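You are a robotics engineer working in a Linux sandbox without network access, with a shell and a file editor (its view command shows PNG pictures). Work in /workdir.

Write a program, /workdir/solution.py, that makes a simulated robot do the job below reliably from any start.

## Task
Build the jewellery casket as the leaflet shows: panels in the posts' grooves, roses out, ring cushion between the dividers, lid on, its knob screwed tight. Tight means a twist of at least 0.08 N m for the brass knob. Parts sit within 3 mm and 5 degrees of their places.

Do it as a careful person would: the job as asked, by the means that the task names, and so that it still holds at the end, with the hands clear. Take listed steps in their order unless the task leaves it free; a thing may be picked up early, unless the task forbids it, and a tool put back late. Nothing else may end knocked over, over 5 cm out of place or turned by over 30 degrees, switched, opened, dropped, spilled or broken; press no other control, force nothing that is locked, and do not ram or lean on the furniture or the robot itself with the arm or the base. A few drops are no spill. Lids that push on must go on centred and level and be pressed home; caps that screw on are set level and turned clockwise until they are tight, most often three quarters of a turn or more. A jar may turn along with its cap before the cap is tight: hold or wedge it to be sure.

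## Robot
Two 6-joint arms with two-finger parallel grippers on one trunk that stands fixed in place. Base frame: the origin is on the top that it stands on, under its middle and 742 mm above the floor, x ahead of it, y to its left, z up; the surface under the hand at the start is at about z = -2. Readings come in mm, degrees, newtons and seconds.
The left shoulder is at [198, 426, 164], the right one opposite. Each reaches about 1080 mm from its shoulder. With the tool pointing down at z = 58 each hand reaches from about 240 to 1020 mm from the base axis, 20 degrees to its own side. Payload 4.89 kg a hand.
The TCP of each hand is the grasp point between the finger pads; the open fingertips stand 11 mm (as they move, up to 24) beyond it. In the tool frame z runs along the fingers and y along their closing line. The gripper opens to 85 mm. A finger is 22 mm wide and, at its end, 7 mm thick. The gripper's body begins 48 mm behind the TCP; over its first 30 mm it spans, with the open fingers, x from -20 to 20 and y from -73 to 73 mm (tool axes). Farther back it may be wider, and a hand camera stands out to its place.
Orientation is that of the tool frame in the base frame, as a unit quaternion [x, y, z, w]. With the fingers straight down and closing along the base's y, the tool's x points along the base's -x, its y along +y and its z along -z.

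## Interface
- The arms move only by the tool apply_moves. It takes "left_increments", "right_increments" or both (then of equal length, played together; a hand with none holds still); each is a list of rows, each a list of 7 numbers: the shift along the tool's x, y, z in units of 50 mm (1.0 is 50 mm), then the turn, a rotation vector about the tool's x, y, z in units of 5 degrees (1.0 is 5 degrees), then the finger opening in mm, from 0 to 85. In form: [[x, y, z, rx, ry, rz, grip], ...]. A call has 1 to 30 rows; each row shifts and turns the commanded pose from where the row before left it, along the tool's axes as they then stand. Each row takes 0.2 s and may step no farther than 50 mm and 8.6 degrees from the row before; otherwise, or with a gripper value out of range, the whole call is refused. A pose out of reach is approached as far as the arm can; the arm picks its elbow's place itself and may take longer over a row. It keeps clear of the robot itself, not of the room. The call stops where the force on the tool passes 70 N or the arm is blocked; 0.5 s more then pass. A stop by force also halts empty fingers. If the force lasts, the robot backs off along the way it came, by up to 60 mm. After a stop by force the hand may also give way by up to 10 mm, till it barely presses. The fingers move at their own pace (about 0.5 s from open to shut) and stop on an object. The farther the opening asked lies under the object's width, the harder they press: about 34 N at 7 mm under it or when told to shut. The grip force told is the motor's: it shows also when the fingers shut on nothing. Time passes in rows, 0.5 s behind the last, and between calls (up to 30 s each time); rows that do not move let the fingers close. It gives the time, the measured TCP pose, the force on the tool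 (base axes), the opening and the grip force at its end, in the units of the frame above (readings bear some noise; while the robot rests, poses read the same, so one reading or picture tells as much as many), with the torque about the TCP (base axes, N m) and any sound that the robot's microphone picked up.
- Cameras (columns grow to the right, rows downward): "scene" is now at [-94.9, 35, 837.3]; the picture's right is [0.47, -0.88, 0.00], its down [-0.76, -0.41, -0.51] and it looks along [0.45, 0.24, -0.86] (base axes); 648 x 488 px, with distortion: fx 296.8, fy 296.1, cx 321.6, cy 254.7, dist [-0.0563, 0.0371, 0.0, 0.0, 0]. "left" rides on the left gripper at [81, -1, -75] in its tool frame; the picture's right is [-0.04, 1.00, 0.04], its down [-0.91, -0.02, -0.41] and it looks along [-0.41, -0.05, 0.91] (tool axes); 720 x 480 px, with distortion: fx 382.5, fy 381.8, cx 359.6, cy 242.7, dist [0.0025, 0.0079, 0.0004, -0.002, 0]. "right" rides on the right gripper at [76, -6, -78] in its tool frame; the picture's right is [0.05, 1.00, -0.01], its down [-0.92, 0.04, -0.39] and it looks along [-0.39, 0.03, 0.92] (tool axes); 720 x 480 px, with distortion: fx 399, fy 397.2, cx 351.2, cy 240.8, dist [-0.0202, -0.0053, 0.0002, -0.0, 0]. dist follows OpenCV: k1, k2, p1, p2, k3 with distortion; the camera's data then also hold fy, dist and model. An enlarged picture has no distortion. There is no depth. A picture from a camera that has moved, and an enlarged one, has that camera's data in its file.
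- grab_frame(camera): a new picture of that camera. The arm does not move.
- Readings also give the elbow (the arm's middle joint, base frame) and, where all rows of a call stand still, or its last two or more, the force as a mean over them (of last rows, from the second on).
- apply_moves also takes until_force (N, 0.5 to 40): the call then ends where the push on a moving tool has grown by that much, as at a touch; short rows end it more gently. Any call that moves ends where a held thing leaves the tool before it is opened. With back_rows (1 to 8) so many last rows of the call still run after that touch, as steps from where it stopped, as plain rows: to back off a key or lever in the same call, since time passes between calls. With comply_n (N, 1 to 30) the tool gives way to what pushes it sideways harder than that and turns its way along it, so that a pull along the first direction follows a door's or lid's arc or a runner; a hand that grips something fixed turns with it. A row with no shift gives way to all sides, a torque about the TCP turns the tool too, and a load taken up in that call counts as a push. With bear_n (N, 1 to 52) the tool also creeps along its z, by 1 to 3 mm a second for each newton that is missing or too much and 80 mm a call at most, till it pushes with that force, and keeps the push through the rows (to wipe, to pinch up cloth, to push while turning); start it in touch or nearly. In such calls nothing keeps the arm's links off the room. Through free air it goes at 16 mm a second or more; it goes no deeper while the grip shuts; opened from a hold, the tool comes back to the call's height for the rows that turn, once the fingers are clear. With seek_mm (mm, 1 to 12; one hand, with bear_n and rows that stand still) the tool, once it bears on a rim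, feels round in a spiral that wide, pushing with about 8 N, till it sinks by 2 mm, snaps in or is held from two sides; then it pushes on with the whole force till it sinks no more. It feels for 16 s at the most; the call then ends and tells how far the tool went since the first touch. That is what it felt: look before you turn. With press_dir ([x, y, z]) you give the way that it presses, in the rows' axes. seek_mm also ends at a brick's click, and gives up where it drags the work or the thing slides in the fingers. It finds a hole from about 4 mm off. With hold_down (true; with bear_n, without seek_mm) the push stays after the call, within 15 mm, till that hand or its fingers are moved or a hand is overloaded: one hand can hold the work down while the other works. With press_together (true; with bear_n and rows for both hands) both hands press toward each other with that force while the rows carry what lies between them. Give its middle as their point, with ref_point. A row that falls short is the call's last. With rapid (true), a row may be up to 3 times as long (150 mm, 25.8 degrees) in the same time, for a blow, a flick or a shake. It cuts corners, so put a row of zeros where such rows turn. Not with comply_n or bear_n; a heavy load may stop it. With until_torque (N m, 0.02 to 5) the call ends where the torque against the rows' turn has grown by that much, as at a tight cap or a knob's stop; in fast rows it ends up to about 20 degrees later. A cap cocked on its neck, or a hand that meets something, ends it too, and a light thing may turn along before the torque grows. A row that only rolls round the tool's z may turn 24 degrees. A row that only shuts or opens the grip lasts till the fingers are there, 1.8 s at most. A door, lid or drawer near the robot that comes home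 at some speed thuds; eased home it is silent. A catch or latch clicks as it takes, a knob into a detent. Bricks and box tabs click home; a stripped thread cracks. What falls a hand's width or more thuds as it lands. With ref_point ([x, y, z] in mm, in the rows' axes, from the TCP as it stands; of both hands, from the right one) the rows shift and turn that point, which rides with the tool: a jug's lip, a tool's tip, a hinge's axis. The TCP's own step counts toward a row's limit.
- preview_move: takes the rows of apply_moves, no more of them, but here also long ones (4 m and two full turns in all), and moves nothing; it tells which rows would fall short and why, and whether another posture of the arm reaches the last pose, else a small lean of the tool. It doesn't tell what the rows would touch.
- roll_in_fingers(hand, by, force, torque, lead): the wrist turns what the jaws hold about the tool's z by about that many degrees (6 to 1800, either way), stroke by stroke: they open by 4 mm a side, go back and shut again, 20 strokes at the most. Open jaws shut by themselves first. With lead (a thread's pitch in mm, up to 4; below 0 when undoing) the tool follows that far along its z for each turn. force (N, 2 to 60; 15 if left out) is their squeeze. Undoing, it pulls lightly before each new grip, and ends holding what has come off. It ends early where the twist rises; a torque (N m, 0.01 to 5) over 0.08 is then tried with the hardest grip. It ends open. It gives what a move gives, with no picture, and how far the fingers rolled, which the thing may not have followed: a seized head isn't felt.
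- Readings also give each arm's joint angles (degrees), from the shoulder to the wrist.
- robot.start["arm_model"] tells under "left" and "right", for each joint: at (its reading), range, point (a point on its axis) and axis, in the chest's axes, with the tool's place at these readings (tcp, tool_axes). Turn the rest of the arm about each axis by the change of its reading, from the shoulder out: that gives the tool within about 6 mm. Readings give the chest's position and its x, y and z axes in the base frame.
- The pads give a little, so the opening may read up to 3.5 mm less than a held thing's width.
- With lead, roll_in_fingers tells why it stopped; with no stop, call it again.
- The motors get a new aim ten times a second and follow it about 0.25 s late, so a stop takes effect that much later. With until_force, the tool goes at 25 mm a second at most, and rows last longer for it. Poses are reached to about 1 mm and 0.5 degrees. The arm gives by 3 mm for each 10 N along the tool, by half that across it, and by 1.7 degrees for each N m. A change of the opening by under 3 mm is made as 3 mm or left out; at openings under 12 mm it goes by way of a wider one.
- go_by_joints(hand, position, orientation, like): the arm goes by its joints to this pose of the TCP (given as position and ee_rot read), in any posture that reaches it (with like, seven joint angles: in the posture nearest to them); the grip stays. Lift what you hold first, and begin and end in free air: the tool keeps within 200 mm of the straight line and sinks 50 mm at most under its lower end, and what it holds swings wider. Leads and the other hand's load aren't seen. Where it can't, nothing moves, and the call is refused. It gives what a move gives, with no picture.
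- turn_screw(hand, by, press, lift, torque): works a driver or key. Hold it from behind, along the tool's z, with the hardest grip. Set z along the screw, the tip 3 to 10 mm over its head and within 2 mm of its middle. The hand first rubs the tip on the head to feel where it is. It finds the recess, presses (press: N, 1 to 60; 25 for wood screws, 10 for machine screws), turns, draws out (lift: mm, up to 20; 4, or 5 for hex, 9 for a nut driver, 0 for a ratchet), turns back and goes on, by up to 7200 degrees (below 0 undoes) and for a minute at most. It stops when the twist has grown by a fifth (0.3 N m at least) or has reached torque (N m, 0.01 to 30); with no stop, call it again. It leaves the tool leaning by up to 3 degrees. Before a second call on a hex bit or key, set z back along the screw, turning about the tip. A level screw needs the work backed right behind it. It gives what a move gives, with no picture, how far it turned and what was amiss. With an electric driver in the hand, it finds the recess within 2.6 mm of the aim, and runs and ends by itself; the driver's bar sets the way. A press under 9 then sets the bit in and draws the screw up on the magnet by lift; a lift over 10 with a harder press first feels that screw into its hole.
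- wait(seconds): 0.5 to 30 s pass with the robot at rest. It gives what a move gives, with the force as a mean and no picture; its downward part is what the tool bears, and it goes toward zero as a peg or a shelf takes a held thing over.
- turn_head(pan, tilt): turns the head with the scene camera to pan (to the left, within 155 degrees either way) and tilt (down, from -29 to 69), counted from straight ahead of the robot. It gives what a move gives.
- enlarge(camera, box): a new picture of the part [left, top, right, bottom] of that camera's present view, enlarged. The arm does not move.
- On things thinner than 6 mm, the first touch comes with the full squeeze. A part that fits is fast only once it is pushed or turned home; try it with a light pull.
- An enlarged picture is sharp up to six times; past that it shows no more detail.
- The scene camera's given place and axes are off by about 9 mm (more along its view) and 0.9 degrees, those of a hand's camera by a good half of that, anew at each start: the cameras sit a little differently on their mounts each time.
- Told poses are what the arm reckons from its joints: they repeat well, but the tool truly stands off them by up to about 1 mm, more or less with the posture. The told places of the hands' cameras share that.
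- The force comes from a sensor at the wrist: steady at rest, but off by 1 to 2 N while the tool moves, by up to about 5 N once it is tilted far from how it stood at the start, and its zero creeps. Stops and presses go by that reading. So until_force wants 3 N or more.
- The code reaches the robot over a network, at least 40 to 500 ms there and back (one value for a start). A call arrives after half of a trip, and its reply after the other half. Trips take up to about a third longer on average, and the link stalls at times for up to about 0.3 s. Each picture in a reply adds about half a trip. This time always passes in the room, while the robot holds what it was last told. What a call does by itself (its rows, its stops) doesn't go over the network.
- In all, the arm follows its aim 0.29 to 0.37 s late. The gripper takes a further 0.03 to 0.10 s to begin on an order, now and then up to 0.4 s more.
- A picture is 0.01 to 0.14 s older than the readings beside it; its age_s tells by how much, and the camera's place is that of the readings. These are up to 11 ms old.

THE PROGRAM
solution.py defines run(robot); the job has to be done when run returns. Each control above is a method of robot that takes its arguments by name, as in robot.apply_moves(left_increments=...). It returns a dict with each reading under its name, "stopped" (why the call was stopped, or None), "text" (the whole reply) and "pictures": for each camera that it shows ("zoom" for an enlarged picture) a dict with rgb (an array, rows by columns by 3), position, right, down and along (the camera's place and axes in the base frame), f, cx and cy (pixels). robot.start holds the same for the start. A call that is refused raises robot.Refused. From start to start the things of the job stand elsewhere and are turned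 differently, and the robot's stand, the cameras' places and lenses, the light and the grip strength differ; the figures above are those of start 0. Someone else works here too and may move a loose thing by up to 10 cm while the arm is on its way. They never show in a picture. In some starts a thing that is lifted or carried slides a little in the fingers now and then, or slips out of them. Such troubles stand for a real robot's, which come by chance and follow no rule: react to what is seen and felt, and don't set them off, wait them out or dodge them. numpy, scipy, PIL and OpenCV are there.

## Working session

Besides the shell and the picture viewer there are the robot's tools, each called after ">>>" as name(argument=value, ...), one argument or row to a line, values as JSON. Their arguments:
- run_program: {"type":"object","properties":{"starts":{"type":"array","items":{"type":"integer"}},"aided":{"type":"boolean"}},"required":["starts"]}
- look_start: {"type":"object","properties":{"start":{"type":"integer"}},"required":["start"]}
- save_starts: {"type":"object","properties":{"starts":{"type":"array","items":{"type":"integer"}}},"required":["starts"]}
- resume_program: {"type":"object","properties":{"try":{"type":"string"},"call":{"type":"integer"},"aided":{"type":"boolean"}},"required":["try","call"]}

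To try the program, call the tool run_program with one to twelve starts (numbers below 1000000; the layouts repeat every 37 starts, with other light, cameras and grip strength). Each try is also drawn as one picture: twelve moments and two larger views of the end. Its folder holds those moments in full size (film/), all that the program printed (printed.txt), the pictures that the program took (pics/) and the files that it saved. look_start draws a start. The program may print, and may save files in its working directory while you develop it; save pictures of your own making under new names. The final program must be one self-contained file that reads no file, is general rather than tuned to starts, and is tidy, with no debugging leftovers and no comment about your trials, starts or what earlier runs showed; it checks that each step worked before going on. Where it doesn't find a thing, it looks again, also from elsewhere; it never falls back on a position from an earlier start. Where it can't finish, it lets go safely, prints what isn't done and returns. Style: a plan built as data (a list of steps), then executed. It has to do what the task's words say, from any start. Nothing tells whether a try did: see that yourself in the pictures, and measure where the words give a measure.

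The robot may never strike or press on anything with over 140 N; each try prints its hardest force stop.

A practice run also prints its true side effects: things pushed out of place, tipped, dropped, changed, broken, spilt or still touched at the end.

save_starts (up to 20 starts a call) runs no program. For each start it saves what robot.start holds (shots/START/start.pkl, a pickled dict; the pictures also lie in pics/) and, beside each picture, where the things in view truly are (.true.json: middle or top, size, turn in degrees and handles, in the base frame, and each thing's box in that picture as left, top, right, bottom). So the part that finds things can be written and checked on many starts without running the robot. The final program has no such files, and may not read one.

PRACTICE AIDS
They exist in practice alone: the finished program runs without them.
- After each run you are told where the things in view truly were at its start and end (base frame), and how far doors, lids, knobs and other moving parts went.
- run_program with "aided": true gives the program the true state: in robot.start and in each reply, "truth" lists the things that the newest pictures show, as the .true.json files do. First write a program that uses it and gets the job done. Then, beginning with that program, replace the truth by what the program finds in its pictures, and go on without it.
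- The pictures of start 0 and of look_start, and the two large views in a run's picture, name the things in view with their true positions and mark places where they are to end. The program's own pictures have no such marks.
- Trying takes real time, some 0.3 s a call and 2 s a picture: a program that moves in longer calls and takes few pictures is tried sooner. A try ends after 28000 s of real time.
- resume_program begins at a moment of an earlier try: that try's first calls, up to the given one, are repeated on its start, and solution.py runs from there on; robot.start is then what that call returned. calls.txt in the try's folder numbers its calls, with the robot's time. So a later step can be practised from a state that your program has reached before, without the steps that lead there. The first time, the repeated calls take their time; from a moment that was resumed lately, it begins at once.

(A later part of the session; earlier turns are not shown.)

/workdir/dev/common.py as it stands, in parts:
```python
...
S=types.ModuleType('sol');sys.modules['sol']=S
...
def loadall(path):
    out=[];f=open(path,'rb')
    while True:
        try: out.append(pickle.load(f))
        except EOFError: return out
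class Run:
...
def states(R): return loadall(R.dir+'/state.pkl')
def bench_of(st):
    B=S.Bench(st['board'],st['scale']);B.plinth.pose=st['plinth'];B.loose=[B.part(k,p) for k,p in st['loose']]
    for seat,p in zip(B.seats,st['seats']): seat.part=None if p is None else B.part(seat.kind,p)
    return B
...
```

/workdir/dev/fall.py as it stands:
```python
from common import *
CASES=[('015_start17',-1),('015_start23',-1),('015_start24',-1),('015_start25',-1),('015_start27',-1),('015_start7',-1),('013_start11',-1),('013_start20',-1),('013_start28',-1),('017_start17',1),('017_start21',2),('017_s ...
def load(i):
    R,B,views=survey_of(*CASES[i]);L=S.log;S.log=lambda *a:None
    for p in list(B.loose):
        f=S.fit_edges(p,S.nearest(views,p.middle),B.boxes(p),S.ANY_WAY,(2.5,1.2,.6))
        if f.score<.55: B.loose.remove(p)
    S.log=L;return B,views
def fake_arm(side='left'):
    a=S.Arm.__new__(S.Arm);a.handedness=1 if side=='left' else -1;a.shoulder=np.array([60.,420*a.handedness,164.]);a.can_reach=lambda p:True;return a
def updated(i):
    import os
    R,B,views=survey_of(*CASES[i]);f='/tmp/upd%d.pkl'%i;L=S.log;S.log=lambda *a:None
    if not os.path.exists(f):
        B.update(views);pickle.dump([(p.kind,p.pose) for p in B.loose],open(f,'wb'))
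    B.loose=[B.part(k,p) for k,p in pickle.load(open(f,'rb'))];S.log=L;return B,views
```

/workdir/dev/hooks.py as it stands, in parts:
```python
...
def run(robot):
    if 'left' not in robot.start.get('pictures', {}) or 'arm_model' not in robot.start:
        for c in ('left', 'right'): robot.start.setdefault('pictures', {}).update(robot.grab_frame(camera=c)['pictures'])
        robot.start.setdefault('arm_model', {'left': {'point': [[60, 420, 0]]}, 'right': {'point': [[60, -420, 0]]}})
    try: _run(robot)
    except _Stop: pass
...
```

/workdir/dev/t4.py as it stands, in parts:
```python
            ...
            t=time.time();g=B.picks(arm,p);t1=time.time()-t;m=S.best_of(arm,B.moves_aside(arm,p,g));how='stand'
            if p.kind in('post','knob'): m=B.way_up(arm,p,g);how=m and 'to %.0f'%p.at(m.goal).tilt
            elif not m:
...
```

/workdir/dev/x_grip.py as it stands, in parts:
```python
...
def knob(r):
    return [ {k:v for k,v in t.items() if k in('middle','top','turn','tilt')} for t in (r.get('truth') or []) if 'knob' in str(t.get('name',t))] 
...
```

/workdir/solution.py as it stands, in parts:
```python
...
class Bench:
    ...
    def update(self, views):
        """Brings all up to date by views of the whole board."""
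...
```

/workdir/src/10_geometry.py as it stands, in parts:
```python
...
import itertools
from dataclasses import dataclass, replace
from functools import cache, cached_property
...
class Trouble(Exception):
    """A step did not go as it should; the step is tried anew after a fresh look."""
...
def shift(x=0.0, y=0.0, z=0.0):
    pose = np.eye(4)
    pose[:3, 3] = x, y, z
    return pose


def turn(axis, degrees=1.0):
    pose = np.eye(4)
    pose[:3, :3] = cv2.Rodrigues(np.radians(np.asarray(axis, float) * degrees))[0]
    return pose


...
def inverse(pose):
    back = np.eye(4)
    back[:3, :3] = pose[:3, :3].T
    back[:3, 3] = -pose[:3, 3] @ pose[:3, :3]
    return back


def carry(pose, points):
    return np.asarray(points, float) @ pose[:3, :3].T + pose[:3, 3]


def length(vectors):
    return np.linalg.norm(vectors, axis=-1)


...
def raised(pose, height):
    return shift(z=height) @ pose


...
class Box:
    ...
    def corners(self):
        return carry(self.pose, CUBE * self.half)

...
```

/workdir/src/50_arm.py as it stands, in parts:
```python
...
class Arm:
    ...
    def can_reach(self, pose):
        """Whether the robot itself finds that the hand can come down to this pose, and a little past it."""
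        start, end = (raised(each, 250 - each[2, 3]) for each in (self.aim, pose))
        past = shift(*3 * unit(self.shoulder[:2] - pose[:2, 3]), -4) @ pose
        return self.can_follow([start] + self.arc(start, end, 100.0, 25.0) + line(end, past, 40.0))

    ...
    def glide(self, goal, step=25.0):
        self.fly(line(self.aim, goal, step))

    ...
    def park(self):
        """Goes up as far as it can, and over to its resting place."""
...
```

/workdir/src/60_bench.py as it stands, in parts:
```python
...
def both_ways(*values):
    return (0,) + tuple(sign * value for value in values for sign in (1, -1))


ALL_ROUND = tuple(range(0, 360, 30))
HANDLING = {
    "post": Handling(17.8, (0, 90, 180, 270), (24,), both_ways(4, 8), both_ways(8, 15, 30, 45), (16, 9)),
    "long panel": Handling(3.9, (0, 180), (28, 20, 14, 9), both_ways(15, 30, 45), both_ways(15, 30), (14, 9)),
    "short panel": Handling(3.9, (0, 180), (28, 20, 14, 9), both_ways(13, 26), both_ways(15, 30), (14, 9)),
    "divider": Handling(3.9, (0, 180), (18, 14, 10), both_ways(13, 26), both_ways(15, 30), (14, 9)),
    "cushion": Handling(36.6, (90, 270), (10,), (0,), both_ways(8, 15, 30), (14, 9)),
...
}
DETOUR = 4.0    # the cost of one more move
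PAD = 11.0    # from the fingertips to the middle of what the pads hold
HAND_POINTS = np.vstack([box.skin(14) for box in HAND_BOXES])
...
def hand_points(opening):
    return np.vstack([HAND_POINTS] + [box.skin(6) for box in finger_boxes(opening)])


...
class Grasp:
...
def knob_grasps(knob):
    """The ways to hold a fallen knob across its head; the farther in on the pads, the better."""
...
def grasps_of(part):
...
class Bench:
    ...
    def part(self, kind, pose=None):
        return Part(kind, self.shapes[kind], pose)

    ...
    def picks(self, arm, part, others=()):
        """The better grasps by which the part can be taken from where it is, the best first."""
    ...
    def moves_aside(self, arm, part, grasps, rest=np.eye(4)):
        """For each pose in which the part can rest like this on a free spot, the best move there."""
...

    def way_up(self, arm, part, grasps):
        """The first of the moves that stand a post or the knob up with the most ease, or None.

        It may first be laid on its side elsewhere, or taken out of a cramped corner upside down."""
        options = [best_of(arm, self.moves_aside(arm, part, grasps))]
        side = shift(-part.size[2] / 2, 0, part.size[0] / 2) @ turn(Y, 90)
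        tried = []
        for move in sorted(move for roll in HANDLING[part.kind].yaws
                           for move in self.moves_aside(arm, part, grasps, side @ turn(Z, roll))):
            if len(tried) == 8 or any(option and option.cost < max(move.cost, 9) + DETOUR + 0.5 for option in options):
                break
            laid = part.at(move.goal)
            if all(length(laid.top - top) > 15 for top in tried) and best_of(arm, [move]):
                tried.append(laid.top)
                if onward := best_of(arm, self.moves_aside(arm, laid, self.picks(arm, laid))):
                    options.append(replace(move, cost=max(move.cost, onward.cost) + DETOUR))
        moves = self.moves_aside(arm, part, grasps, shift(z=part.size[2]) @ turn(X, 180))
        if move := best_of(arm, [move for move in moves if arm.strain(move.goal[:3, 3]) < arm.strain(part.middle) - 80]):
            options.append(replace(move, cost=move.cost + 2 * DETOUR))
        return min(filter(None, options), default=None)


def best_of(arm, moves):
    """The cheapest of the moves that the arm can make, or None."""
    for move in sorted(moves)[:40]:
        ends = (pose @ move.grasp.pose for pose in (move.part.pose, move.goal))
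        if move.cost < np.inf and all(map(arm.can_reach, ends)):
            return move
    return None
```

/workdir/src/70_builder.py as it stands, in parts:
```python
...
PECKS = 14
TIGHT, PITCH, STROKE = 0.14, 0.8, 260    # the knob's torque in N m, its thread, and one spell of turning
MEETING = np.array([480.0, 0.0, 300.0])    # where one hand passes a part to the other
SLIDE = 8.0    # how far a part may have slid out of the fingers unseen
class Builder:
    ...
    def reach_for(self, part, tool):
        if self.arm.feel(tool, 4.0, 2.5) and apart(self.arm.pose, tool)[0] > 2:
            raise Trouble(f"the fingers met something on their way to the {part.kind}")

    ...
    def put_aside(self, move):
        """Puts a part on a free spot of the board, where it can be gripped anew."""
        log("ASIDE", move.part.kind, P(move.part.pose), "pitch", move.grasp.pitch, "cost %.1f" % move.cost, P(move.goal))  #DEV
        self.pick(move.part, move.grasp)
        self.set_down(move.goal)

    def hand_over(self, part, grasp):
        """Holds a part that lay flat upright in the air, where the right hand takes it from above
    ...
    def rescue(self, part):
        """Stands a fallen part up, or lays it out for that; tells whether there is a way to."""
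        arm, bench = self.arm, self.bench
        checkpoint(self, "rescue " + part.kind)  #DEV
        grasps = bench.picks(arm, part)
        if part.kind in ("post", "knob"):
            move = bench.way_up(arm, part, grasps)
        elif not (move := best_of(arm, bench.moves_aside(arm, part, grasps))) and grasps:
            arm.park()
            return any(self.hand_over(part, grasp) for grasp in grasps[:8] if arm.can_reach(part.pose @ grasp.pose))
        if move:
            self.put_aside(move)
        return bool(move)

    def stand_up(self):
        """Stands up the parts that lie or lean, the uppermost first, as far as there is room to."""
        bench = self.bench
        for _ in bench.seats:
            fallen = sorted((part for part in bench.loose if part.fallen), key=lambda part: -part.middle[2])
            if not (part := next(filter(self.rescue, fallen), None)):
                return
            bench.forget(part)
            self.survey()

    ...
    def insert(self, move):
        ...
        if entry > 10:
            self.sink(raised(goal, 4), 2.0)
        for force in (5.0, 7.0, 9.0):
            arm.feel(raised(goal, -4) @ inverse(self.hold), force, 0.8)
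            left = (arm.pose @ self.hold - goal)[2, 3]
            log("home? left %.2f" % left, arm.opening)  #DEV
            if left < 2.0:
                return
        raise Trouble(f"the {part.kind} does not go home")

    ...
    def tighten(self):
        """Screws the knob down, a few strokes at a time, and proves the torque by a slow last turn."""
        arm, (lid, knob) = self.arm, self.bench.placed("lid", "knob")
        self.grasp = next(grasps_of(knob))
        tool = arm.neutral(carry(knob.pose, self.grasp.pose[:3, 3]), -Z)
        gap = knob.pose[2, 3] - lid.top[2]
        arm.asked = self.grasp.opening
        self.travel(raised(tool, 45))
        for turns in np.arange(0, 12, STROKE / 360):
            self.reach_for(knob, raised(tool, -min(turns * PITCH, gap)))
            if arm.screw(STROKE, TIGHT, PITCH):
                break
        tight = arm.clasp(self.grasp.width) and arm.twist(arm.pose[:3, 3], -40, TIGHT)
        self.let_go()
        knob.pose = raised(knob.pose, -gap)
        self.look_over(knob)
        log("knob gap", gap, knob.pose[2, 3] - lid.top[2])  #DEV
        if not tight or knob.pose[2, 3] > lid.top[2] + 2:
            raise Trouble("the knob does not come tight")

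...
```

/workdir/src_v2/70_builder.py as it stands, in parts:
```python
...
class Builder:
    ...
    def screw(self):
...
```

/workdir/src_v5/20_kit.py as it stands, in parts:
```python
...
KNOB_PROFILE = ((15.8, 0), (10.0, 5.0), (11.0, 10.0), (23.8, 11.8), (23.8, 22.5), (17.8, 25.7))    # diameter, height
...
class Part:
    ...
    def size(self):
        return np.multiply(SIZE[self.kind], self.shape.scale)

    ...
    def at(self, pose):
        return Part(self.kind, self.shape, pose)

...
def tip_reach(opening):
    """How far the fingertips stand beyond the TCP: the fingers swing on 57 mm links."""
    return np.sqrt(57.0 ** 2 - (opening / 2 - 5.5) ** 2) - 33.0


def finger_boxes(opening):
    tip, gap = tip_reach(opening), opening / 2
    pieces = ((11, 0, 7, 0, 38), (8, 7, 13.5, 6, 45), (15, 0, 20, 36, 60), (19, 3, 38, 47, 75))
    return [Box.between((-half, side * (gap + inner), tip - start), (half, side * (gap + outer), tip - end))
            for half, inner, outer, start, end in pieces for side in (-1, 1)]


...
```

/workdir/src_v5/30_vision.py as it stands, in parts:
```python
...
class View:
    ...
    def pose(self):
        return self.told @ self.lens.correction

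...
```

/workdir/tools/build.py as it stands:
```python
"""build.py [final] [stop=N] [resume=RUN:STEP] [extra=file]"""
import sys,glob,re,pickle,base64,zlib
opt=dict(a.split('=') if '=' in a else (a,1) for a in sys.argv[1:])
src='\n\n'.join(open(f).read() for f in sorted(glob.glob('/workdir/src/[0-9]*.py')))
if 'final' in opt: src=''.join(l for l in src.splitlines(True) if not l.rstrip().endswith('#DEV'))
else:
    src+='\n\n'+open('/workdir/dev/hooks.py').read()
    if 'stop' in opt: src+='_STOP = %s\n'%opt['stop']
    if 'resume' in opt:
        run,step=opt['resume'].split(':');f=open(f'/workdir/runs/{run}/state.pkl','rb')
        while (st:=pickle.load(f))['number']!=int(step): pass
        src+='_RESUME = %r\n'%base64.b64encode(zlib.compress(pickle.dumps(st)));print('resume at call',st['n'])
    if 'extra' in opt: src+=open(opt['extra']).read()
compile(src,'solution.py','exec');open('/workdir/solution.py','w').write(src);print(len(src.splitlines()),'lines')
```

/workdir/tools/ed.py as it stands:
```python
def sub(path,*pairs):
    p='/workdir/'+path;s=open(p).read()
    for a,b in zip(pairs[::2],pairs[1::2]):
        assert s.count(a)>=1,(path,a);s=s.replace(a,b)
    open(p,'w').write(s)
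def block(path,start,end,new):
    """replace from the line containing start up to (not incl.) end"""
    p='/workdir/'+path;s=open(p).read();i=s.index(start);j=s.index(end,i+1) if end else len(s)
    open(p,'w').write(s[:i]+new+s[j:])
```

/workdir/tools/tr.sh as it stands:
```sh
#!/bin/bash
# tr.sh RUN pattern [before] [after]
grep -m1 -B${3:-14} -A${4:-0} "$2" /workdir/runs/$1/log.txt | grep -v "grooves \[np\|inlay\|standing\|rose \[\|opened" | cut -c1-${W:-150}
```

```bash
cd /workdir && sed -n '/INSPECT knob/,$p' runs/021_start194/log.txt | cut -c1-150; for r in runs/019_*; do echo $r $(sed -n '/INSPECT knob/,$p' $r/log.txt | grep feel | sed 's/.*\[ *\([-0-9.]*\) *\([-0-9.]*\) .*/\1,\2/' | tr '\n' ' '); done; python - <<'EOF'
import sys;sys.path.insert(0,'/workdir/dev')
from common import *
R=Run('021_start194')
for n in range(190,196):
    _,name,kw,r=R.rec[n];print(n,name,len(kw.get('left_increments',[])),r['left_position'],r['left_joint angles'],r['stopped'])
print(R.rec[191][3]['text'][:300])
EOF
```

```text
[159 1544] INSPECT knob [-0.96  0.83  4.86  0.07  0.19  5.24]
[159 1544] ==== PLAN 12 screw the knob tight
[162 1555] feel 45.5 of 45.2 False 4.0 [ 0.5 -0.2 -0.1] [-0.06  0.11  0.04] [ 0.21  0.08 -0.11 -0.29]
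[163 1574] screw [ 0.61  0.03  1.1  -0.3  -0.14 80.02] [ 0.4 -0.3 -0.8] 35.2
[166 1589] feel -0.2 of -0.9 False 4.0 [ 0.4 -0.6 -0.7] [-0.1   0.08  0.03] [ 0.8   0.01 -0.01 -0.4 ]
[167 1608] screw [-0.53 -0.24  0.7   0.42  0.31 79.98] [-0.1 -0.4 -1.2] 35.2
[170 1624] feel -0.2 of -0.8 False 4.0 [ 0.   0.3 -0.7] [0.   0.01 0.04] [ 0.38 -0.14  0.1   0.4 ]
[171 1643] screw [ 0.22 -1.44  0.01 -0.03 -0.06 79.58] [ 0.6 -0.1 -0.9] 35.2
[174 1659] feel 0.7 of -0.0 False 4.0 [ 0.5 -0.3 -0.9] [-0.05  0.09  0.01] [ 1.49 -1.79 -0.01  0.06]
[175 1678] screw [-0.51 -0.04  0.3   0.29  0.19 79.68] [ 0.1 -0.4 -0.8] 35.2
[178 1693] feel -0.2 of -0.4 False 4.0 [ 0.4 -0.3 -0.3] [-0.06  0.07  0.06] [ 0.92 -1.51 -0.44  0.06]
[179 1712] screw [-0.61 -0.94  1.1  -0.11  0.1  80.01] [-0.3 -0.3 -0.5] 35.2
[182 1728] feel -0.4 of -0.7 False 4.0 [ 0.3 -0.2 -0.7] [-0.04  0.06  0.02] [ 0.4  -2.46  0.01 -0.06]
[183 1747] screw [-0.61  0.78  0.7   0.04 -0.41 80.04] [ 0.4 -0.4 -0.5] 34.8
[186 1762] feel 0.0 of -0.5 False 4.0 [ 0.1  0.  -0.4] [-0.01  0.04  0.02] [-0.11 -1.69 -0.12  0.06]
[187 1782] screw [ 0.79 -0.1   0.1   0.35 -0.1  79.68] [ 0.2 -0.3 -1. ] 35.2
[190 1797] feel 0.4 of 0.0 False 4.0 [ 0.3 -0.2 -0.4] [-0.03  0.08  0.05] [ 0.95 -2.12 -0.44 -0.29]
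[191 1816] screw [-0.13 -0.29  0.8   0.14 -0.04 80.02] [ 0.7 -0.3 -0.5] 35.2
[194 1832] feel -0.6 of -0.6 False 4.0 [ 0.4 -0.1 -0.5] [-0.01  0.07  0.03] [ 1.17 -2.75 -0.12 -0.29]
[195 1845] screw [-0.04  0.51 -0.3   0.04  0.03 35.65] [ 0.1 -0.3 -0.8] 35.2
[196 1846] gripped 22.8 [ 0.4 -0.2 -0.5]
[197 1848] twist 1.9 of -40.0 True [ 0.9  0.2 -0.6] [ 0.03  0.1  -0.02]
[198 1850] opened 31.9 [ 0.2 -0.2 -0.8]
[207 1859] measure knob 0.72 0.71 [ 2.08 -1.18  0.74 -0.41 -0.27 -0.65] (432.5 237.7 80.6 yaw -104.9 tilt 0.4)
[207 1859] knob gap 5.252 0.736
[207 1859] ==== PLAN 13 take the hand clear
runs/019_start185 -0.31,0.92 0.34,0.48 -1.23,0.02 -1.85,0.26 -1.85,0.26 -2.52,-0.1 -3.26,0.23 -2.94,0.06 -2.24,0.13
runs/019_start186 -0.37,-0.3 -0.89,1.17 -0.44,0.81 -0.35,0.7 -0.42,0.91 -1.4,1.14 -0.09,1.18 0.3,1.83 -0.18,2.09
runs/019_start187 0.01,0.24 0.59,0.76 0.18,0.84 0.3,0.55 0.47,1.16 0.57,1.06 -0.06,1.73
runs/019_start188 0.1,0.32 1.21,-0.97 0.41,-1.17 0.61,-0.87 1.2,-0.67 1.21,-1.07 1.61,-1.87 1.62,-2.97 -1.,0.62
runs/019_start189 -1.1,0.3 -0.21,0.75 -0.04,0. 0.09,0.69 0.56,-0.61 0.77,-1.67 -0.03,-1.62
runs/019_start190 0.01,-0.25 -0.86,-0.81 -0.54,-1.19 -1.02,-1.42 -1.18,-0.42 -1.63,-1.35 -0.82,-1.5 -0.13,-1.26
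runs/019_start191 0.,0.11 0.19,-0.1 -0.62,-0.15 0.51,1.79 0.26,2.5 0.03,2.12 0.18,1.31 0.37,1.09 0.39,1.39
runs/019_start192 0.1,-0.65 -0.6,-0.74 0.69,-1.26 0.19,-1.15 -0.61,-1.54 0.29,-1.35 0.88,-1.96 0.38,-2.35
runs/019_start193 -0.29,0.01 -0.19,-0.01 0.09,-0.17 0.84,-0.94 0.86,-1.35 0.92,-1.57 0.42,-1.98
runs/019_start194
runs/019_start195 -0.65,0.18 -1.23,0.36 -1.4,-0.12 -0.03,0.29 -0.14,0.92 -0.52,0.36 0.04,0.08 -0.06,0.8 0.02,-0.12
runs/019_start196 -0.17,-0.36 -0.43,0.16 -0.78,-0.52 -0.96,-0.21 -0.75,-0.12 -0.75,-0.12 -0.85,-0.01 -1.37,-0.38 -0.49,-0.74
190 apply_moves 4 [432.9, 237.4, 114.8] [7.5, -3.3, 0.0, 129.6, 126.8, 90.3, 0.8] None
191 roll_in_fingers 0 [433.0, 237.1, 114.0] [7.4, -3.2, 0.0, 129.7, 126.9, 90.1, -79.3] None
192 apply_moves 30 [432.9, 236.9, 114.0] [7.4, -3.2, 0.0, 129.6, 126.9, 90.1, -41.8] None
193 apply_moves 30 [432.6, 236.8, 114.7] [7.3, -3.2, 0.0, 129.4, 126.3, 89.9, -4.6] None
194 apply_moves 4 [432.6, 236.8, 114.6] [7.3, -3.2, 0.0, 129.4, 126.3, 89.9, 0.6] None
195 roll_in_fingers 0 [432.7, 237.3, 114.9] [7.2, -3.2, 0.0, 129.4, 126.3, 89.8, -35.1] the twist at the wrist rose to the torque asked for
time: 1816.4
left_position: [433.0, 237.1, 114.0]
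left_ee_rot: [0.686, 0.727, 0.003, 0.002]
left_ft_force: [0.7, -0.3, -0.5]
left_mean force: [0.46, -0.45, -0.7]
left_moment: [0.05, 0.11, -0.04]
left_gripper_width: 35.2
left_finger_force: 0.1
left_joint angles: [7.4, -3.2, 0.0, 129.7, 126.9, 90.1, -
```

```bash
cd /workdir && python - <<'EOF'
import sys;sys.path.insert(0,'tools')
from ed import *
sub('src/70_builder.py','''        for turns in np.arange(0, 12, STROKE / 360):
            self.reach_for(knob, raised(tool, -min(turns * PITCH, gap)))
            if arm.screw(STROKE, TIGHT, PITCH):
                break
''','''        self.reach_for(knob, tool)
        for spell in range(1, SPELLS):
            if arm.screw(STROKE, TIGHT, PITCH):
                break
            arm.glide(raised(tool, -min(spell * PITCH * STROKE / 360, gap)))
''','''TIGHT, PITCH, STROKE = 0.14, 0.8, 260    # the knob's torque in N m, its thread, and one spell of turning
''','''TIGHT, PITCH = 0.14, 0.8    # the knob's torque in N m, and its thread
STROKE, SPELLS = 260, 18    # the knob is turned in spells of so many degrees
''')
EOF
python tools/build.py resume=019_start194:19; cat runs/019_start189/printed.txt; tools/tr.sh 019_start189 "TROUBLE the post does not go home" 16 4; echo; tools/tr.sh 019_start189 "TROUBLE the short panel does not go home" 18 4; echo; tools/tr.sh 019_start191 "TROUBLE" 8 3
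```

```text
resume at call 940
2238 lines
stand the posts in the plinth: the arm stopped: stopped in row 25 (left hand): the held thing left the tool; the commanded pose is now the measured one
stand the posts in the plinth: the post does not go home
slide the short panels into the grooves, roses out: the arm stopped: stopped in row 14 (left hand): the held thing left the tool; the commanded pose is now the measured one
slide the short panels into the grooves, roses out: the short panel does not go home
The casket is built.
[355 517] gripped 16.8 [ 0.  -0.1  0.8]
[356 520] feel -16.8 of -16.0 False 5.0 [ 0.2 -0.3 -0.4] [ 0.06 -0.02  0.04] [0.09 0.35 0.   0.  ]
[360 531] feel 15.7 of 19.2 True 3.0 [ 0.2 -0.3  0.7] [ 0.03 -0.02 -0.01] [ 0.69 -0.66  0.09 -0.16]
[360 531] gauge 0.034
[363 533] measure post 0.82 0.82 [ 0.04  0.63 -0.06 -0.43  0.08 -0.09] (261.1 212.5 34.1 yaw -48.0 tilt 0.4)
[363 533] hold [ 1.57  0.12  0.55  0.08 -0.36  0.09]
[366 538] settle 3 0.82 [ 0.07  0.26  0.51  0.04  0.11 -0.07]
[367 542] feel 4.5 of 5.2 False 3.5 [0.3 0.  0.2] [ 0.04  0.05 -0.01] [ 0.72  0.58 -0.4  -0.07]
[367 542] PECK [0. 0.] [0. 0.] False [ 0.59  0.29 -2.52]
[368 543] feel 6.0 of 5.7 False 3.0 [ 0.4 -0.1  0.1] [ 0.06 -0.02  0.01] [-0.    0.33  0.11 -0.07]
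[369 545] feel 1.5 of 7.7 True 5.0 [ 0.7 -0.3  0.8] [ 0.09 -0.04  0.02] [ 0.25  0.26  0.11 -0.07]
[369 545] home? left 2.20 16.8
[370 547] feel 0.0 of 6.2 True 7.0 [ 0.7 -0.5  1.1] [ 0.08 -0.02  0.01] [ 0.25  0.26  0.11 -0.07]
[370 547] home? left 2.20 16.8
[371 548] feel 0.0 of 6.2 True 9.0 [ 0.4 -0.5  1.1] [ 0.06 -0.01  0.01] [ 0.32  0.33  0.11 -0.07]
[371 548] home? left 2.20 16.8
[371 548] TROUBLE the post does not go home
[372 550] gripped 16.8 [ 0.1 -0.3  0.8]
[373 554] feel -34.1 of -35.0 False 6.0 [ 0.3 -0.3 -0.3] [ 0.06 -0.02  0.03] [-0.23 -0.2   0.    0.  ]
[379 568] feel 14.5 of 14.9 False 4.0 [ 0.4 -0.5  0.1] [-0.05  0.06 -0.01] [0.08 0.15 0.1  0.25]
[380 572] feel 8.8 of 18.4 True 3.5 [ 0.3 -0.1  0.7] [ 0.    0.03 -0.02] [ 0.43  0.23 -0.01 -0.21]

[887 1285] feel 32.9 of 32.3 False 4.0 [ 0.2 -0.2  0.8] [-0.04 -0.   -0.01] [-0.18 -0.49  0.06 -0.04]
[888 1287] gripped 3.6 [ 0.1 -0.1  1. ]
[889 1290] feel -16.5 of -16.0 False 5.0 [ 0.4 -0.4  0.1] [-0.08 -0.03  0.03] [0.22 0.06 0.   0.  ]
[894 1307] feel 14.8 of 18.9 True 3.0 [ 0.1 -0.4  0.9] [0.   0.06 0.  ] [ 0.59  0.23 -0.19  0.38]
[894 1307] gauge 0.649
[897 1309] measure short panel 0.87 0.87 [ 0.3  -0.04 -0.    0.01  0.   -0.01] (300.5 181.9 81.6 yaw 132.4 tilt 0.3)
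[897 1309] hold [ 0.37  0.04 -0.56  0.01 -0.06  0.01]
[901 1316] settle 4 0.45 [-0.17 -0.03  0.11  0.09  0.24  0.03]
[902 1322] feel 11.0 of 10.6 False 2.5 [ 0.4 -0.2  0.9] [ 0.04  0.05 -0.  ] [-1.02 -0.42 -0.16  0.03]
[902 1322] PECK [0. 0.] [0. 0.] False [42.24  0.53 -8.71] [-44.57   0.57  -3.47]
[903 1325] feel 8.0 of 7.9 False 3.0 [ 0.3 -0.2  0.5] [0.05 0.03 0.01] [ 0.64  0.46 -0.13  0.03]
[904 1328] feel 28.1 of 28.4 False 3.0 [-0.1 -0.6  0.9] [0.   0.07 0.  ] [ 0.3   0.83 -0.03  0.03]
[905 1330] feel 1.7 of 8.3 True 5.0 [ 0.4 -0.4  1.5] [0.03 0.08 0.01] [-0.13  0.57 -0.03  0.03]
[905 1330] home? left 2.63 3.6
[906 1332] feel 0.0 of 6.6 True 7.0 [ 0.3 -0.5  1.7] [0.03 0.07 0.01] [-0.13  0.57 -0.03  0.03]
[906 1332] home? left 2.63 3.6
[907 1334] feel 0.0 of 6.6 True 9.0 [ 0.4 -0.7  1.2] [-0.    0.09  0.  ] [-0.27  0.57 -0.03  0.03]
[907 1334] home? left 2.63 3.6
[907 1334] TROUBLE the short panel does not go home
[908 1336] gripped 3.6 [ 0.  -0.4  1.3]
[909 1342] feel -72.8 of -72.0 False 6.0 [0.3 0.  0.1] [0.05 0.06 0.01] [ 0.83 -0.6  -0.1   0.  ]
[914 1351] feel 14.0 of 14.5 False 4.0 [ 0.3 -0.1  0.8] [-0.    0.05 -0.02] [ 0.53 -0.04 -0.19 -0.29]
[915 1353] feel 2.2 of 18.5 True 3.5 [ 0.2 -0.2  1.4] [ 0.01  0.11 -0.01] [ 0.49 -0.23 -0.08 -0.29]

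[0 0] ==== PLAN 0 free the hand
[0 0] ==== PLAN 1 park the right arm
[2 3] ==== PLAN 2 find the work board
[2 3] TROUBLE the camera cannot be brought there
[7 12] board match 0.616 (382.4 287.1 4.5 yaw 52.0 tilt 0.0)
[13 18] plinth match 0.836
[13 18] lid match 0.732
```

>>> resume_program(
  try="019_start194",
  call=940,
)

```text
start 194: the program crashed; ended at 1450 s after 0 calls; force stops 0; side effects: casket leaflet is still touched; picture: runs/022_start194/film.png
truly, at the start (base frame, mm): corner post middle [425.0, 418.0, 37.0], turned 60.0 degrees; corner post middle [362.0, 363.0, 38.0], turned 140.0 degrees; corner post middle [323.0, 331.0, 38.0], turned 40.0 degrees; corner post middle [261.0, 281.0, 37.0], turned 92.0 degrees; long rose panel middle [623.0, 363.0, 31.0], turned 40.0 degrees; long rose panel middle [652.0, 329.0, 31.0], turned 40.0 degrees; short rose panel middle [507.0, 500.0, 31.0], turned -140.0 degrees; short rose panel middle [594.0, 397.0, 31.0], turned 14.0 degrees; divider middle [548.0, 450.0, 23.0], turned 29.0 degrees; divider middle [565.0, 432.0, 23.0], turned -140.0 degrees; ring cushion middle [212.0, 215.0, 21.0], turned -147.0 degrees; casket lid middle [284.0, 82.0, 27.0], turned 30.0 degrees; brass knob middle [145.0, 134.0, 19.0], turned -26.0 degrees; casket leaflet middle [568.0, 45.0, 130.0], turned -142.0 degrees; casket plinth middle [434.0, 239.0, 18.0], turned -140.0 degrees; blue work board middle [409.0, 269.0, 9.0], turned -140.0 degrees
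truly, at the end (base frame, mm): corner post middle [407.0, 149.0, 43.0], turned 40.0 degrees; corner post middle [342.0, 227.0, 43.0], turned -49.0 degrees; short rose panel middle [374.0, 189.0, 48.0], turned -50.0 degrees; casket lid middle [434.0, 239.0, 78.0], turned 41.0 degrees; brass knob middle [163.0, 142.0, 18.0], turned -133.0 degrees; casket leaflet middle [585.0, 19.0, 130.0], turned -148.0 degrees; casket plinth middle [434.0, 239.0, 18.0], turned -140.0 degrees; blue work board middle [409.0, 269.0, 9.0], turned -140.0 degrees
Traceback (most recent call last):
  File "solution.py", line 2235, in run
    try: _run(robot)
         ~~~~^^^^^^^
  File "solution.py", line 2149, in run
    builder, tries, number = Builder(robot), [0] * len(PLAN), 0
                             ~~~~~~~^^^^^^^
  File "solution.py", line 1635, in __init__
    self.left, self.right = Arm(robot, "left"), Arm(robot, "right")
                                                ~~~^^^^^^^^^^^^^^^^
  File "solution.py", line 991, in __init__
    told = View(start["pictures"][side], None, self.opening).told
                ~~~~~~~~~~~~~~~~~^^^^^^
KeyError: 'right'
```

```bash
cd /workdir && python - <<'EOF'
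import sys;sys.path.insert(0,'/workdir/dev');sys.path.insert(0,'tools')
from common import *
a=loadall('runs/022_start194/rec.pkl')[0][3];b=Run('019_start194').rec[940][3]
print('replay',a['left_position'],a['left_ee_rot'],'original',b['left_position'],b['left_ee_rot'])
from ed import *
sub('dev/hooks.py',"if 'left' not in robot.start.get('pictures', {})","if 'right' not in robot.start.get('pictures', {})")
sub('src/70_builder.py','''        raise Trouble(f"the {part.kind} does not go home")''','''        if left > min(entry / 2, SLIDE):
            raise Trouble(f"the {part.kind} does not go home")''')
EOF
python tools/build.py resume=019_start196:23
```

```text
resume at call 1094
2238 linesTraceback (most recent call last):
  File "<stdin>", line 4, in <module>
KeyError: 'left_position'
```

>>> resume_program(
  try="019_start196",
  call=1094,
)

```text
start 196: the program crashed; ended at 1637 s after 0 calls; force stops 0; side effects: none; picture: runs/023_start196/film.png
truly, at the start (base frame, mm): corner post middle [415.0, 449.0, 34.0], turned -122.0 degrees; corner post middle [371.0, 407.0, 30.0], turned -36.0 degrees; corner post middle [313.0, 346.0, 35.0], turned -137.0 degrees; corner post middle [254.0, 302.0, 34.0], turned 165.0 degrees; long rose panel middle [597.0, 389.0, 29.0], turned 43.0 degrees; long rose panel middle [626.0, 358.0, 29.0], turned 43.0 degrees; short rose panel middle [470.0, 514.0, 29.0], turned 2.0 degrees; short rose panel middle [568.0, 420.0, 29.0], turned 8.0 degrees; divider middle [539.0, 451.0, 21.0], turned -137.0 degrees; divider middle [510.0, 483.0, 21.0], turned 43.0 degrees; ring cushion middle [225.0, 204.0, 20.0], turned -14.0 degrees; casket lid middle [290.0, 96.0, 25.0], turned 37.0 degrees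; brass knob middle [152.0, 171.0, 18.0], turned 146.0 degrees; casket leaflet middle [607.0, 108.0, 130.0], turned -136.0 degrees; casket plinth middle [422.0, 264.0, 17.0], turned -137.0 degrees; blue work board middle [397.0, 291.0, 8.0], turned -137.0 degrees
truly, at the end (base frame, mm): corner post middle [443.0, 350.0, 40.0], turned -137.0 degrees; corner post middle [335.0, 249.0, 40.0], turned -47.0 degrees; corner post middle [401.0, 178.0, 40.0], turned 43.0 degrees; corner post middle [509.0, 279.0, 40.0], turned 133.0 degrees; short rose panel middle [477.0, 314.0, 45.0], turned 133.0 degrees; short rose panel middle [368.0, 213.0, 45.0], turned -47.0 degrees; casket lid middle [422.0, 264.0, 73.0], turned 43.0 degrees; brass knob middle [199.0, 116.0, 18.0], turned -69.0 degrees; casket leaflet middle [607.0, 108.0, 130.0], turned -136.0 degrees; casket plinth middle [422.0, 264.0, 17.0], turned -137.0 degrees; blue work board middle [397.0, 291.0, 8.0], turned -137.0 degrees
Traceback (most recent call last):
  File "solution.py", line 2235, in run
    try: _run(robot)
         ~~~~^^^^^^^
  File "solution.py", line 2149, in run
    builder, tries, number = Builder(robot), [0] * len(PLAN), 0
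                             ~~~~~~~^^^^^^^
  File "solution.py", line 1635, in __init__
    self.left, self.right = Arm(robot, "left"), Arm(robot, "right")
                                                ~~~^^^^^^^^^^^^^^^^
  File "solution.py", line 991, in __init__
    told = View(start["pictures"][side], None, self.opening).told
                ~~~~~~~~~~~~~~~~~^^^^^^
KeyError: 'right'
```

```bash
cd /workdir && python - <<'EOF'
import sys;sys.path.insert(0,'/workdir/dev');sys.path.insert(0,'tools')
from ed import *
sub('dev/hooks.py',"    if 'left' not in robot.start.get('pictures', {})","    if 'left_position' not in robot.start: robot.start.update(robot.wait(seconds=0.5))\n    if 'right' not in robot.start.get('pictures', {})")
sub('src/70_builder.py','''        raise Trouble(f"the {part.kind} does not go home")''','''        if left > min(entry / 2, SLIDE):
            raise Trouble(f"the {part.kind} does not go home")''')
from common import *
a=loadall('runs/022_start194/rec.pkl')[0][3];b=Run('019_start194').rec[940][3]
print('replay camera',a['pictures']['left']['position'],'original',b['pictures']['left']['position'])
EOF
python tools/build.py resume=019_start196:23; grep -c "left_position' not in" solution.py
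```

```text
replay camera [672.2 122.4 331.6] original [667.9 319.4 286.2]
resume at call 1094
2240 lines
1
```

>>> resume_program(
  try="019_start196",
  call=1094,
)

```text
start 196: the program ran to its end; ended at 2644 s after 507 calls; force stops 0; side effects: none; picture: runs/024_start196/film.png
truly, at the start (base frame, mm): corner post middle [415.0, 449.0, 34.0], turned -122.0 degrees; corner post middle [371.0, 407.0, 30.0], turned -36.0 degrees; corner post middle [313.0, 346.0, 35.0], turned -137.0 degrees; corner post middle [254.0, 302.0, 34.0], turned 165.0 degrees; long rose panel middle [597.0, 389.0, 29.0], turned 43.0 degrees; long rose panel middle [626.0, 358.0, 29.0], turned 43.0 degrees; short rose panel middle [470.0, 514.0, 29.0], turned 2.0 degrees; short rose panel middle [568.0, 420.0, 29.0], turned 8.0 degrees; divider middle [539.0, 451.0, 21.0], turned -137.0 degrees; divider middle [510.0, 483.0, 21.0], turned 43.0 degrees; ring cushion middle [225.0, 204.0, 20.0], turned -14.0 degrees; casket lid middle [290.0, 96.0, 25.0], turned 37.0 degrees; brass knob middle [152.0, 171.0, 18.0], turned 146.0 degrees; casket leaflet middle [607.0, 108.0, 130.0], turned -136.0 degrees; casket plinth middle [422.0, 264.0, 17.0], turned -137.0 degrees; blue work board middle [397.0, 291.0, 8.0], turned -137.0 degrees
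truly, at the end (base frame, mm): corner post middle [443.0, 350.0, 40.0], turned -137.0 degrees; corner post middle [335.0, 249.0, 40.0], turned -47.0 degrees; corner post middle [401.0, 178.0, 40.0], turned 43.0 degrees; corner post middle [509.0, 279.0, 40.0], turned 133.0 degrees; short rose panel middle [477.0, 314.0, 45.0], turned 133.0 degrees; short rose panel middle [368.0, 213.0, 45.0], turned -47.0 degrees; casket lid middle [422.0, 264.0, 73.0], turned 43.0 degrees; brass knob middle [500.0, 385.0, 18.0], turned 82.0 degrees; casket plinth middle [422.0, 264.0, 17.0], turned -137.0 degrees; blue work board middle [397.0, 291.0, 8.0], turned -137.0 degrees; casket leaflet middle [607.0, 108.0, 130.0], turned -136.0 degrees
start the knob on its stud: no knob stands ready
start the knob on its stud: no knob stands ready
start the knob on its stud: no knob stands ready
start the knob on its stud: no knob stands ready
start the knob on its stud: no knob stands ready
start the knob on its stud: no knob stands ready
start the knob on its stud: no knob stands ready
start the knob on its stud: no knob stands ready
Not done: start the knob on its stud; screw the knob tight
```

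```bash
cd /workdir && grep -v "settle\|standing\|PLAN\|plinth match\|reseat\|track" runs/024_start196/log.txt | cut -c1-150 | head -80
```

```text
[45 1683] ==== STEP 1 survey
[45 1683] recheck knob 0.01 [-0.49 -0.11  0.02 -0.72  0.13  0.06]
[45 1683] fallen [('knob', 0.63, [199, 116, 18], 179)]
[45 1683] survey ['knob']
[45 1683] ==== STEP 2 rescue knob
[51 1683] ASIDE knob (199.5 116.0 30.0 yaw -96.0 tilt 179.3) pitch 180 cost 19.2 (500.1 384.6 29.4 yaw 72.8 tilt 180.0)
[59 1745] measure knob 0.22 0.20 [ -0.79  -0.6   -1.77  -2.55   0.21 -16.65] (200.2 116.7 31.8 yaw -79.3 tilt 177.2)
[59 1745] measure knob 0.70 0.70 [ 0.44 -0.51 -0.08 -0.09 -0.01 -0.01] (200.8 116.4 31.8 yaw -79.3 tilt 177.1)
[62 1753] feel 32.4 of 32.3 False 4.0 [1.3 0.6 0. ] [ 0.05 -0.21 -0.02] [ 0.38  0.02  0.06 -0.2 ]
[63 1755] gripped 21.8 [ 0.8  0.5 -0.1]
[64 1758] feel -16.2 of -16.0 False 5.0 [ 1.1  0.8 -0.6] [ 0.03 -0.19  0.  ] [-0.18  0.5   0.    0.  ]
[68 1772] feel 13.3 of 14.4 False 4.0 [ 0.8  0.5 -0.6] [ 0.04  0.12 -0.01] [-0.6   0.03 -0.17  0.1 ]
[69 1776] feel 8.0 of 19.1 True 3.5 [1.3 0.3 0. ] [0.01 0.14 0.  ] [0.24 0.01 0.26 0.1 ]
[70 1778] opened 31.2 [ 1.2  0.4 -0.2]
[116 1825] ==== STEP 3 survey
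[116 1825] fallen [('knob', 0.56, [500, 385, 18], 179)]
[116 1825] survey ['knob']
[116 1825] ==== STEP 4 rescue knob
[122 1825] ==== STEP 5 knob
[122 1825] TROUBLE no knob stands ready
[169 1935] ==== STEP 6 survey
[169 1935] recheck knob 0.58 [-0.06 -0.09  0.14  0.17 -0.91  4.95]
[169 1935] survey ['knob']
[169 1935] ==== STEP 7 rescue knob
[178 1935] ==== STEP 8 knob
[178 1935] TROUBLE no knob stands ready
[225 2041] ==== STEP 9 survey
[225 2041] recheck knob 0.49 [-0.11  0.02 -0.06 -0.13  0.55  2.49]
[225 2041] fallen [('knob', 0.57, [500, 385, 18], 179)]
[225 2041] survey ['knob']
[225 2041] ==== STEP 10 rescue knob
[234 2041] ==== STEP 11 knob
[234 2041] TROUBLE no knob stands ready
[281 2162] ==== STEP 12 survey
[281 2162] recheck knob 0.58 [-0.12 -0.18 -0.37 -0.26 -0.56 -6.11]
[281 2162] survey ['knob']
[281 2162] ==== STEP 13 rescue knob
[287 2162] ==== STEP 14 knob
[287 2162] TROUBLE no knob stands ready
[334 2257] ==== STEP 15 survey
[334 2257] recheck knob 0.33 [ 0.19 -0.1   0.23  0.23 -0.07 -5.45]
[334 2257] fallen [('knob', 0.55, [500, 385, 18], 180)]
[334 2257] survey ['knob']
[334 2257] ==== STEP 16 rescue knob
[341 2257] ==== STEP 17 knob
[341 2257] TROUBLE no knob stands ready
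[388 2378] ==== STEP 18 survey
[388 2378] recheck knob 0.58 [-0.07  0.18 -0.11  0.5   0.06 22.89]
[388 2378] survey ['knob']
[388 2378] ==== STEP 19 rescue knob
[396 2378] ==== STEP 20 knob
[396 2378] TROUBLE no knob stands ready
[443 2486] ==== STEP 21 survey
[443 2486] recheck knob 0.57 [ 0.15  0.02 -0.02 -0.07 -0.31  6.63]
[443 2486] survey ['knob']
[443 2486] ==== STEP 22 rescue knob
[450 2486] ==== STEP 23 knob
[450 2486] TROUBLE no knob stands ready
[497 2582] ==== STEP 24 survey
[497 2582] recheck knob 0.56 [-0.08 -0.05  0.17 -0.04  0.36 -7.88]
[497 2582] survey ['knob']
[497 2582] ==== STEP 25 rescue knob
[503 2582] ==== STEP 26 knob
[503 2582] TROUBLE no knob stands ready
```

```bash
cd /workdir && cat > dev/t8.py <<'EOF'
from fall import *
arm=fake_arm();R=Run('024_start196');st=[s for s in states(R) if s['number']==4][0];B=bench_of(st);p=B.loose[0]
print(S.carry(S.inverse(B.board),p.middle),B.scale,p.pose[2,3]-B.board[2,3],p.size[2])
g=B.picks(arm,p);print(len(g))
best={}
for x in g: best.setdefault(x.pitch,x)
for k,x in best.items():
    T=p.pose@x.pose;print(k,round(x.cost,1),S.carry(S.inverse(x.pose),[0,0,17.15*B.scale])-[0,0,S.tip_reach(x.width)],x.opening,S.carry(T,S.hand_points(round(x.opening)))[:,2].min()-B.board[2,3])
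best={}
for x in S.knob_grasps(p):
    T=p.pose@x.pose;low=S.carry(T,S.hand_points(round(x.opening)))[:,2].min()-B.board[2,3]
    if T[2,2]<-.2: best[x.pitch]=max(best.get(x.pitch,-99),round(float(low),1))
print(best)
EOF
python dev/t8.py
```

```text
[-139.63  -35.78   12.73] 0.931883831939809 24.70392571283039 23.94941448085309
356
180 8.5 [-3.  0. -7.] 36.178835200167455 2.7038345668781103
-165 9.7 [-6.   0.  -4.5] 36.178835200167455 4.092833141499098
165 10.5 [ 6.  -0.  -4.5] 36.178835200167455 3.8921064233433738
-150 10.9 [-6.   0.  -4.5] 36.178835200167455 3.2475087217936958
150 11.7 [ 6.  -0.  -4.5] 36.178835200167455 3.0438245535039377
-135 12.0 [-6.  -0.  -4.5] 36.178835200167455 2.7754230118494254
-120 13.0 [-6.   0.  -4.5] 36.178835200167455 2.7087478726404717
{-165: 4.2, -150: 3.3, -135: 2.8, -120: 2.7, -105: -2.9, 105: -67.0, 120: -37.0, 135: -3.8, 150: 3.3, 165: 4.2, 180: 5.3}
```

```bash
cd /workdir && python - <<'EOF'
import sys;sys.path.insert(0,'tools')
from ed import *
block('src/60_bench.py','    def way_up(','def best_of(','''    def way_up(self, arm, part, detours=2):
        """The first of the moves that stand a post or the knob up with ease, or None.

        It may first be laid on its side elsewhere, and before that be taken upside down to where this can be done."""
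        grasps = self.picks(arm, part)
        direct = best_of(arm, self.moves_aside(arm, part, grasps))
        limit = direct.cost - DETOUR if direct else np.inf
        side = shift(-part.size[2] / 2, 0, part.size[0] / 2 + HOVER) @ turn(Y, 90)
        choices = ([side @ turn(Z, roll) for roll in HANDLING[part.kind].yaws], [shift(z=part.size[2] + HOVER) @ turn(X, 180)])
        for further, rests in enumerate(choices[:detours] if limit > EASY else ()):
            tried = []
            for move in sorted(move for rest in rests for move in self.moves_aside(arm, part, grasps, rest)):
                laid = part.at(raised(move.goal, -HOVER))
                if len(tried) == 10 or move.cost >= limit:
                    break
                if all(length(laid.top - top) > 15 for top in tried) and best_of(arm, [move]):
                    tried.append(laid.top)
                    if (onward := self.way_up(arm, laid, further)) and onward.cost < limit:
                        return move
        return direct


''')
sub('src/60_bench.py','DETOUR = 4.0    # the cost of one more move\n','EASY, DETOUR = 9.5, 4.0    # a cost that is not worth bettering, and the cost of one more move\nHOVER = 4.0    # how high a part that is laid down may still be when a fingertip meets the board\n')
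sub('src/10_geometry.py','import dataclass, replace','import dataclass')
block('src/70_builder.py','''        grasps = bench.picks(arm, part)
        if part.kind in ("post", "knob"):''','    def stand_up(','''        if part.kind in ("post", "knob"):
            move = bench.way_up(arm, part)
        else:
            grasps = bench.picks(arm, part)
            move = best_of(arm, bench.moves_aside(arm, part, grasps))
            if grasps and not move:
                arm.park()
                return any(self.hand_over(part, grasp) for grasp in grasps[:8] if arm.can_reach(part.pose @ grasp.pose))
        if move:
            self.put_aside(move)
        return bool(move)

''')
sub('dev/t4.py',"B.way_up(arm,p,g)","B.way_up(arm,p)")
sub('dev/fall.py',"('019_start196',2)]","('019_start196',2),('024_start196',1)]")
EOF
(timeout 570 python dev/t4.py 19 14 15 1 > /tmp/t4_a.txt 2>&1 &) ; timeout 570 python dev/t4.py 16 17 18 11 8 0 > /tmp/t4_b.txt 2>&1; cat /tmp/t4_?.txt | cut -c1-190 | grep -v "panel\|divider"
```

```text
19 ('024_start196', 1) {}
   knob [-140.  -36.   13.] tilt 179 [(180, 8.5), (180, 8.5)] to 90 (-120, 15.5, [216.0, -6.0, 15.0], 'lean 61') 46 102 s
16 ('019_start196', 5) {}
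   knob [264. -43.  13.] tilt 180 [(180, 8.5), (180, 8.5)] to 90 (-105, 17.5, [216.0, -6.0, 15.0], 'lean 75') 17 51 s
17 ('019_start196', 6) {}
   knob [282. -96.  11.] tilt 88 [(-90, 4.5), (-90, 4.9)] to 90 (-90, 4.5, [-129.0, -41.0, 15.0], 'lean 2') 3 25 s
18 ('019_start196', 2) {}
   post [ 51. -87.  17.] tilt 106 [(-105, 6.9), (-105, 7.0)] to 90 (-105, 9.1, [-100.0, -146.0, 12.0], 'lean 1') 1 9 s
11 ('017_start29', -1) {}
   knob [ 230. -123.   12.] tilt 92 [(-90, 6.2), (-105, 6.3)] to 90 (-90, 6.2, [-125.0, -90.0, 15.0], 'lean 2') 1 22 s
8 ('013_start28', -1) {}
   post [ -58. -100.    8.] tilt 90 [(90, 8.8), (90, 8.9)] to 90 (90, 8.8, [-164.0, 9.0, 12.0], 'lean 1') 5 18 s
0 ('015_start17', -1) {}
   knob [ 264. -112.   11.] tilt 69 [(75, 3.5), (60, 3.9)] to 0 (-30, 8.7, [-135.0, -14.0, 0.0], 'lean 39') 4 18 s
   post [  94. -172.    9.] tilt 89 [(-90, 9.9), (-105, 10.4)] to 90 (-90, 10.0, [-74.0, -104.0, 13.0], 'lean 3') 6 32 s
```

```bash
cd /workdir && cat /tmp/t4_a.txt | cut -c1-190 | grep -v "panel\|divider"; pkill -f dev/t4.py; python - <<'EOF'
import sys;sys.path.insert(0,'tools')
from ed import *
block('src/60_bench.py','def knob_grasps(','def grasps_of(','''def knob_grasps(knob):
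    """The ways to hold a fallen knob across its head; the farther in on the pads, the better."""
    width, head = knob.size[0], shift(z=(KNOB_PROFILE[3][1] + KNOB_PROFILE[4][1]) / 2 * knob.shape.scale)
    ground, finger = carry(knob.pose, knob.shape.edges[:, :3])[:, 2].min(), finger_boxes(width)[0].corners()
    for yaw, pitch in itertools.product(ALL_ROUND, range(-165, 181, 15)):
        way = head @ turn(Z, yaw) @ turn(X, 180) @ turn(Y, pitch)
        _, slope, rise = (knob.pose @ way)[2, :3]
        if abs(slope) > 0.3 or rise > -0.42:
            continue
        for bite, slide, spare in itertools.product((9, 7, 5.5, 4.5), both_ways(3, 6), (14, 7)):
            pose = way @ shift(slide, 0, bite - tip_reach(width))
            if carry(knob.pose @ pose, finger)[:, 2].min() > ground:
                cost = abs(pitch) / 60 + 1.2 * max(9 - bite, abs(slide) - 2) + (14 - spare) / 8
                yield Grasp(pose, width, width + spare, pitch, cost)


''')
EOF
(timeout 570 python dev/t4.py 19 14  > /tmp/t4_a.txt 2>&1 &) ; timeout 570 python dev/t4.py 16 15 1 > /tmp/t4_b.txt 2>&1; cat /tmp/t4_?.txt | cut -c1-190 | grep -v "panel\|divider"
```

```text
19 ('024_start196', 1) {}
   knob [-140.  -36.   13.] tilt 179 [(180, 8.5), (180, 8.5)] to 90 (-120, 15.5, [216.0, -6.0, 15.0], 'lean 61') 46 102 s
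14 ('019_start194', 3) {}
   knob [257. -34.  13.] tilt 180 [(180, 8.7), (180, 8.7)] to 90 (-120, 17.4, [230.0, -6.0, 16.0], 'lean 60') 19 58 s
19 ('024_start196', 1) {}
   knob [-140.  -36.   13.] tilt 179 [(180, 8.5), (180, 8.5)] to 90 (-120, 15.5, [216.0, -6.0, 15.0], 'lean 61') 11 32 s
14 ('019_start194', 3) {}
   knob [257. -34.  13.] tilt 180 [(180, 8.7), (180, 8.7)] to 90 (-120, 17.4, [230.0, -6.0, 16.0], 'lean 60') 4 27 s
16 ('019_start196', 5) {}
   knob [264. -43.  13.] tilt 180 [(180, 8.5), (180, 8.5)] to 90 (-120, 18.6, [216.0, -6.0, 15.0], 'lean 60') 3 14 s
15 ('019_start194', -1) {}
   knob [251. -28.  13.] tilt 180 [(180, 8.3), (180, 8.3)] to 90 (-120, 15.2, [230.0, -6.0, 16.0], 'lean 60') 4 29 s
1 ('015_start23', -1) {}
   post [  28. -106.   16.] tilt 105 [(-60, 5.6), (75, 5.7)] to 0 (75, 10.4, [250.0, -81.0, 0.0], 'lean 30') 5 16 s
   knob [ 250. -165.   12.] tilt 179 [(165, 11.0), (165, 11.2)] to 90 (-120, 18.6, [-128.0, -71.0, 15.0], 'lean 60') 2 16 s
```

```bash
cd /workdir && python tools/build.py resume=019_start196:23
```

```text
resume at call 1094
2247 lines
```

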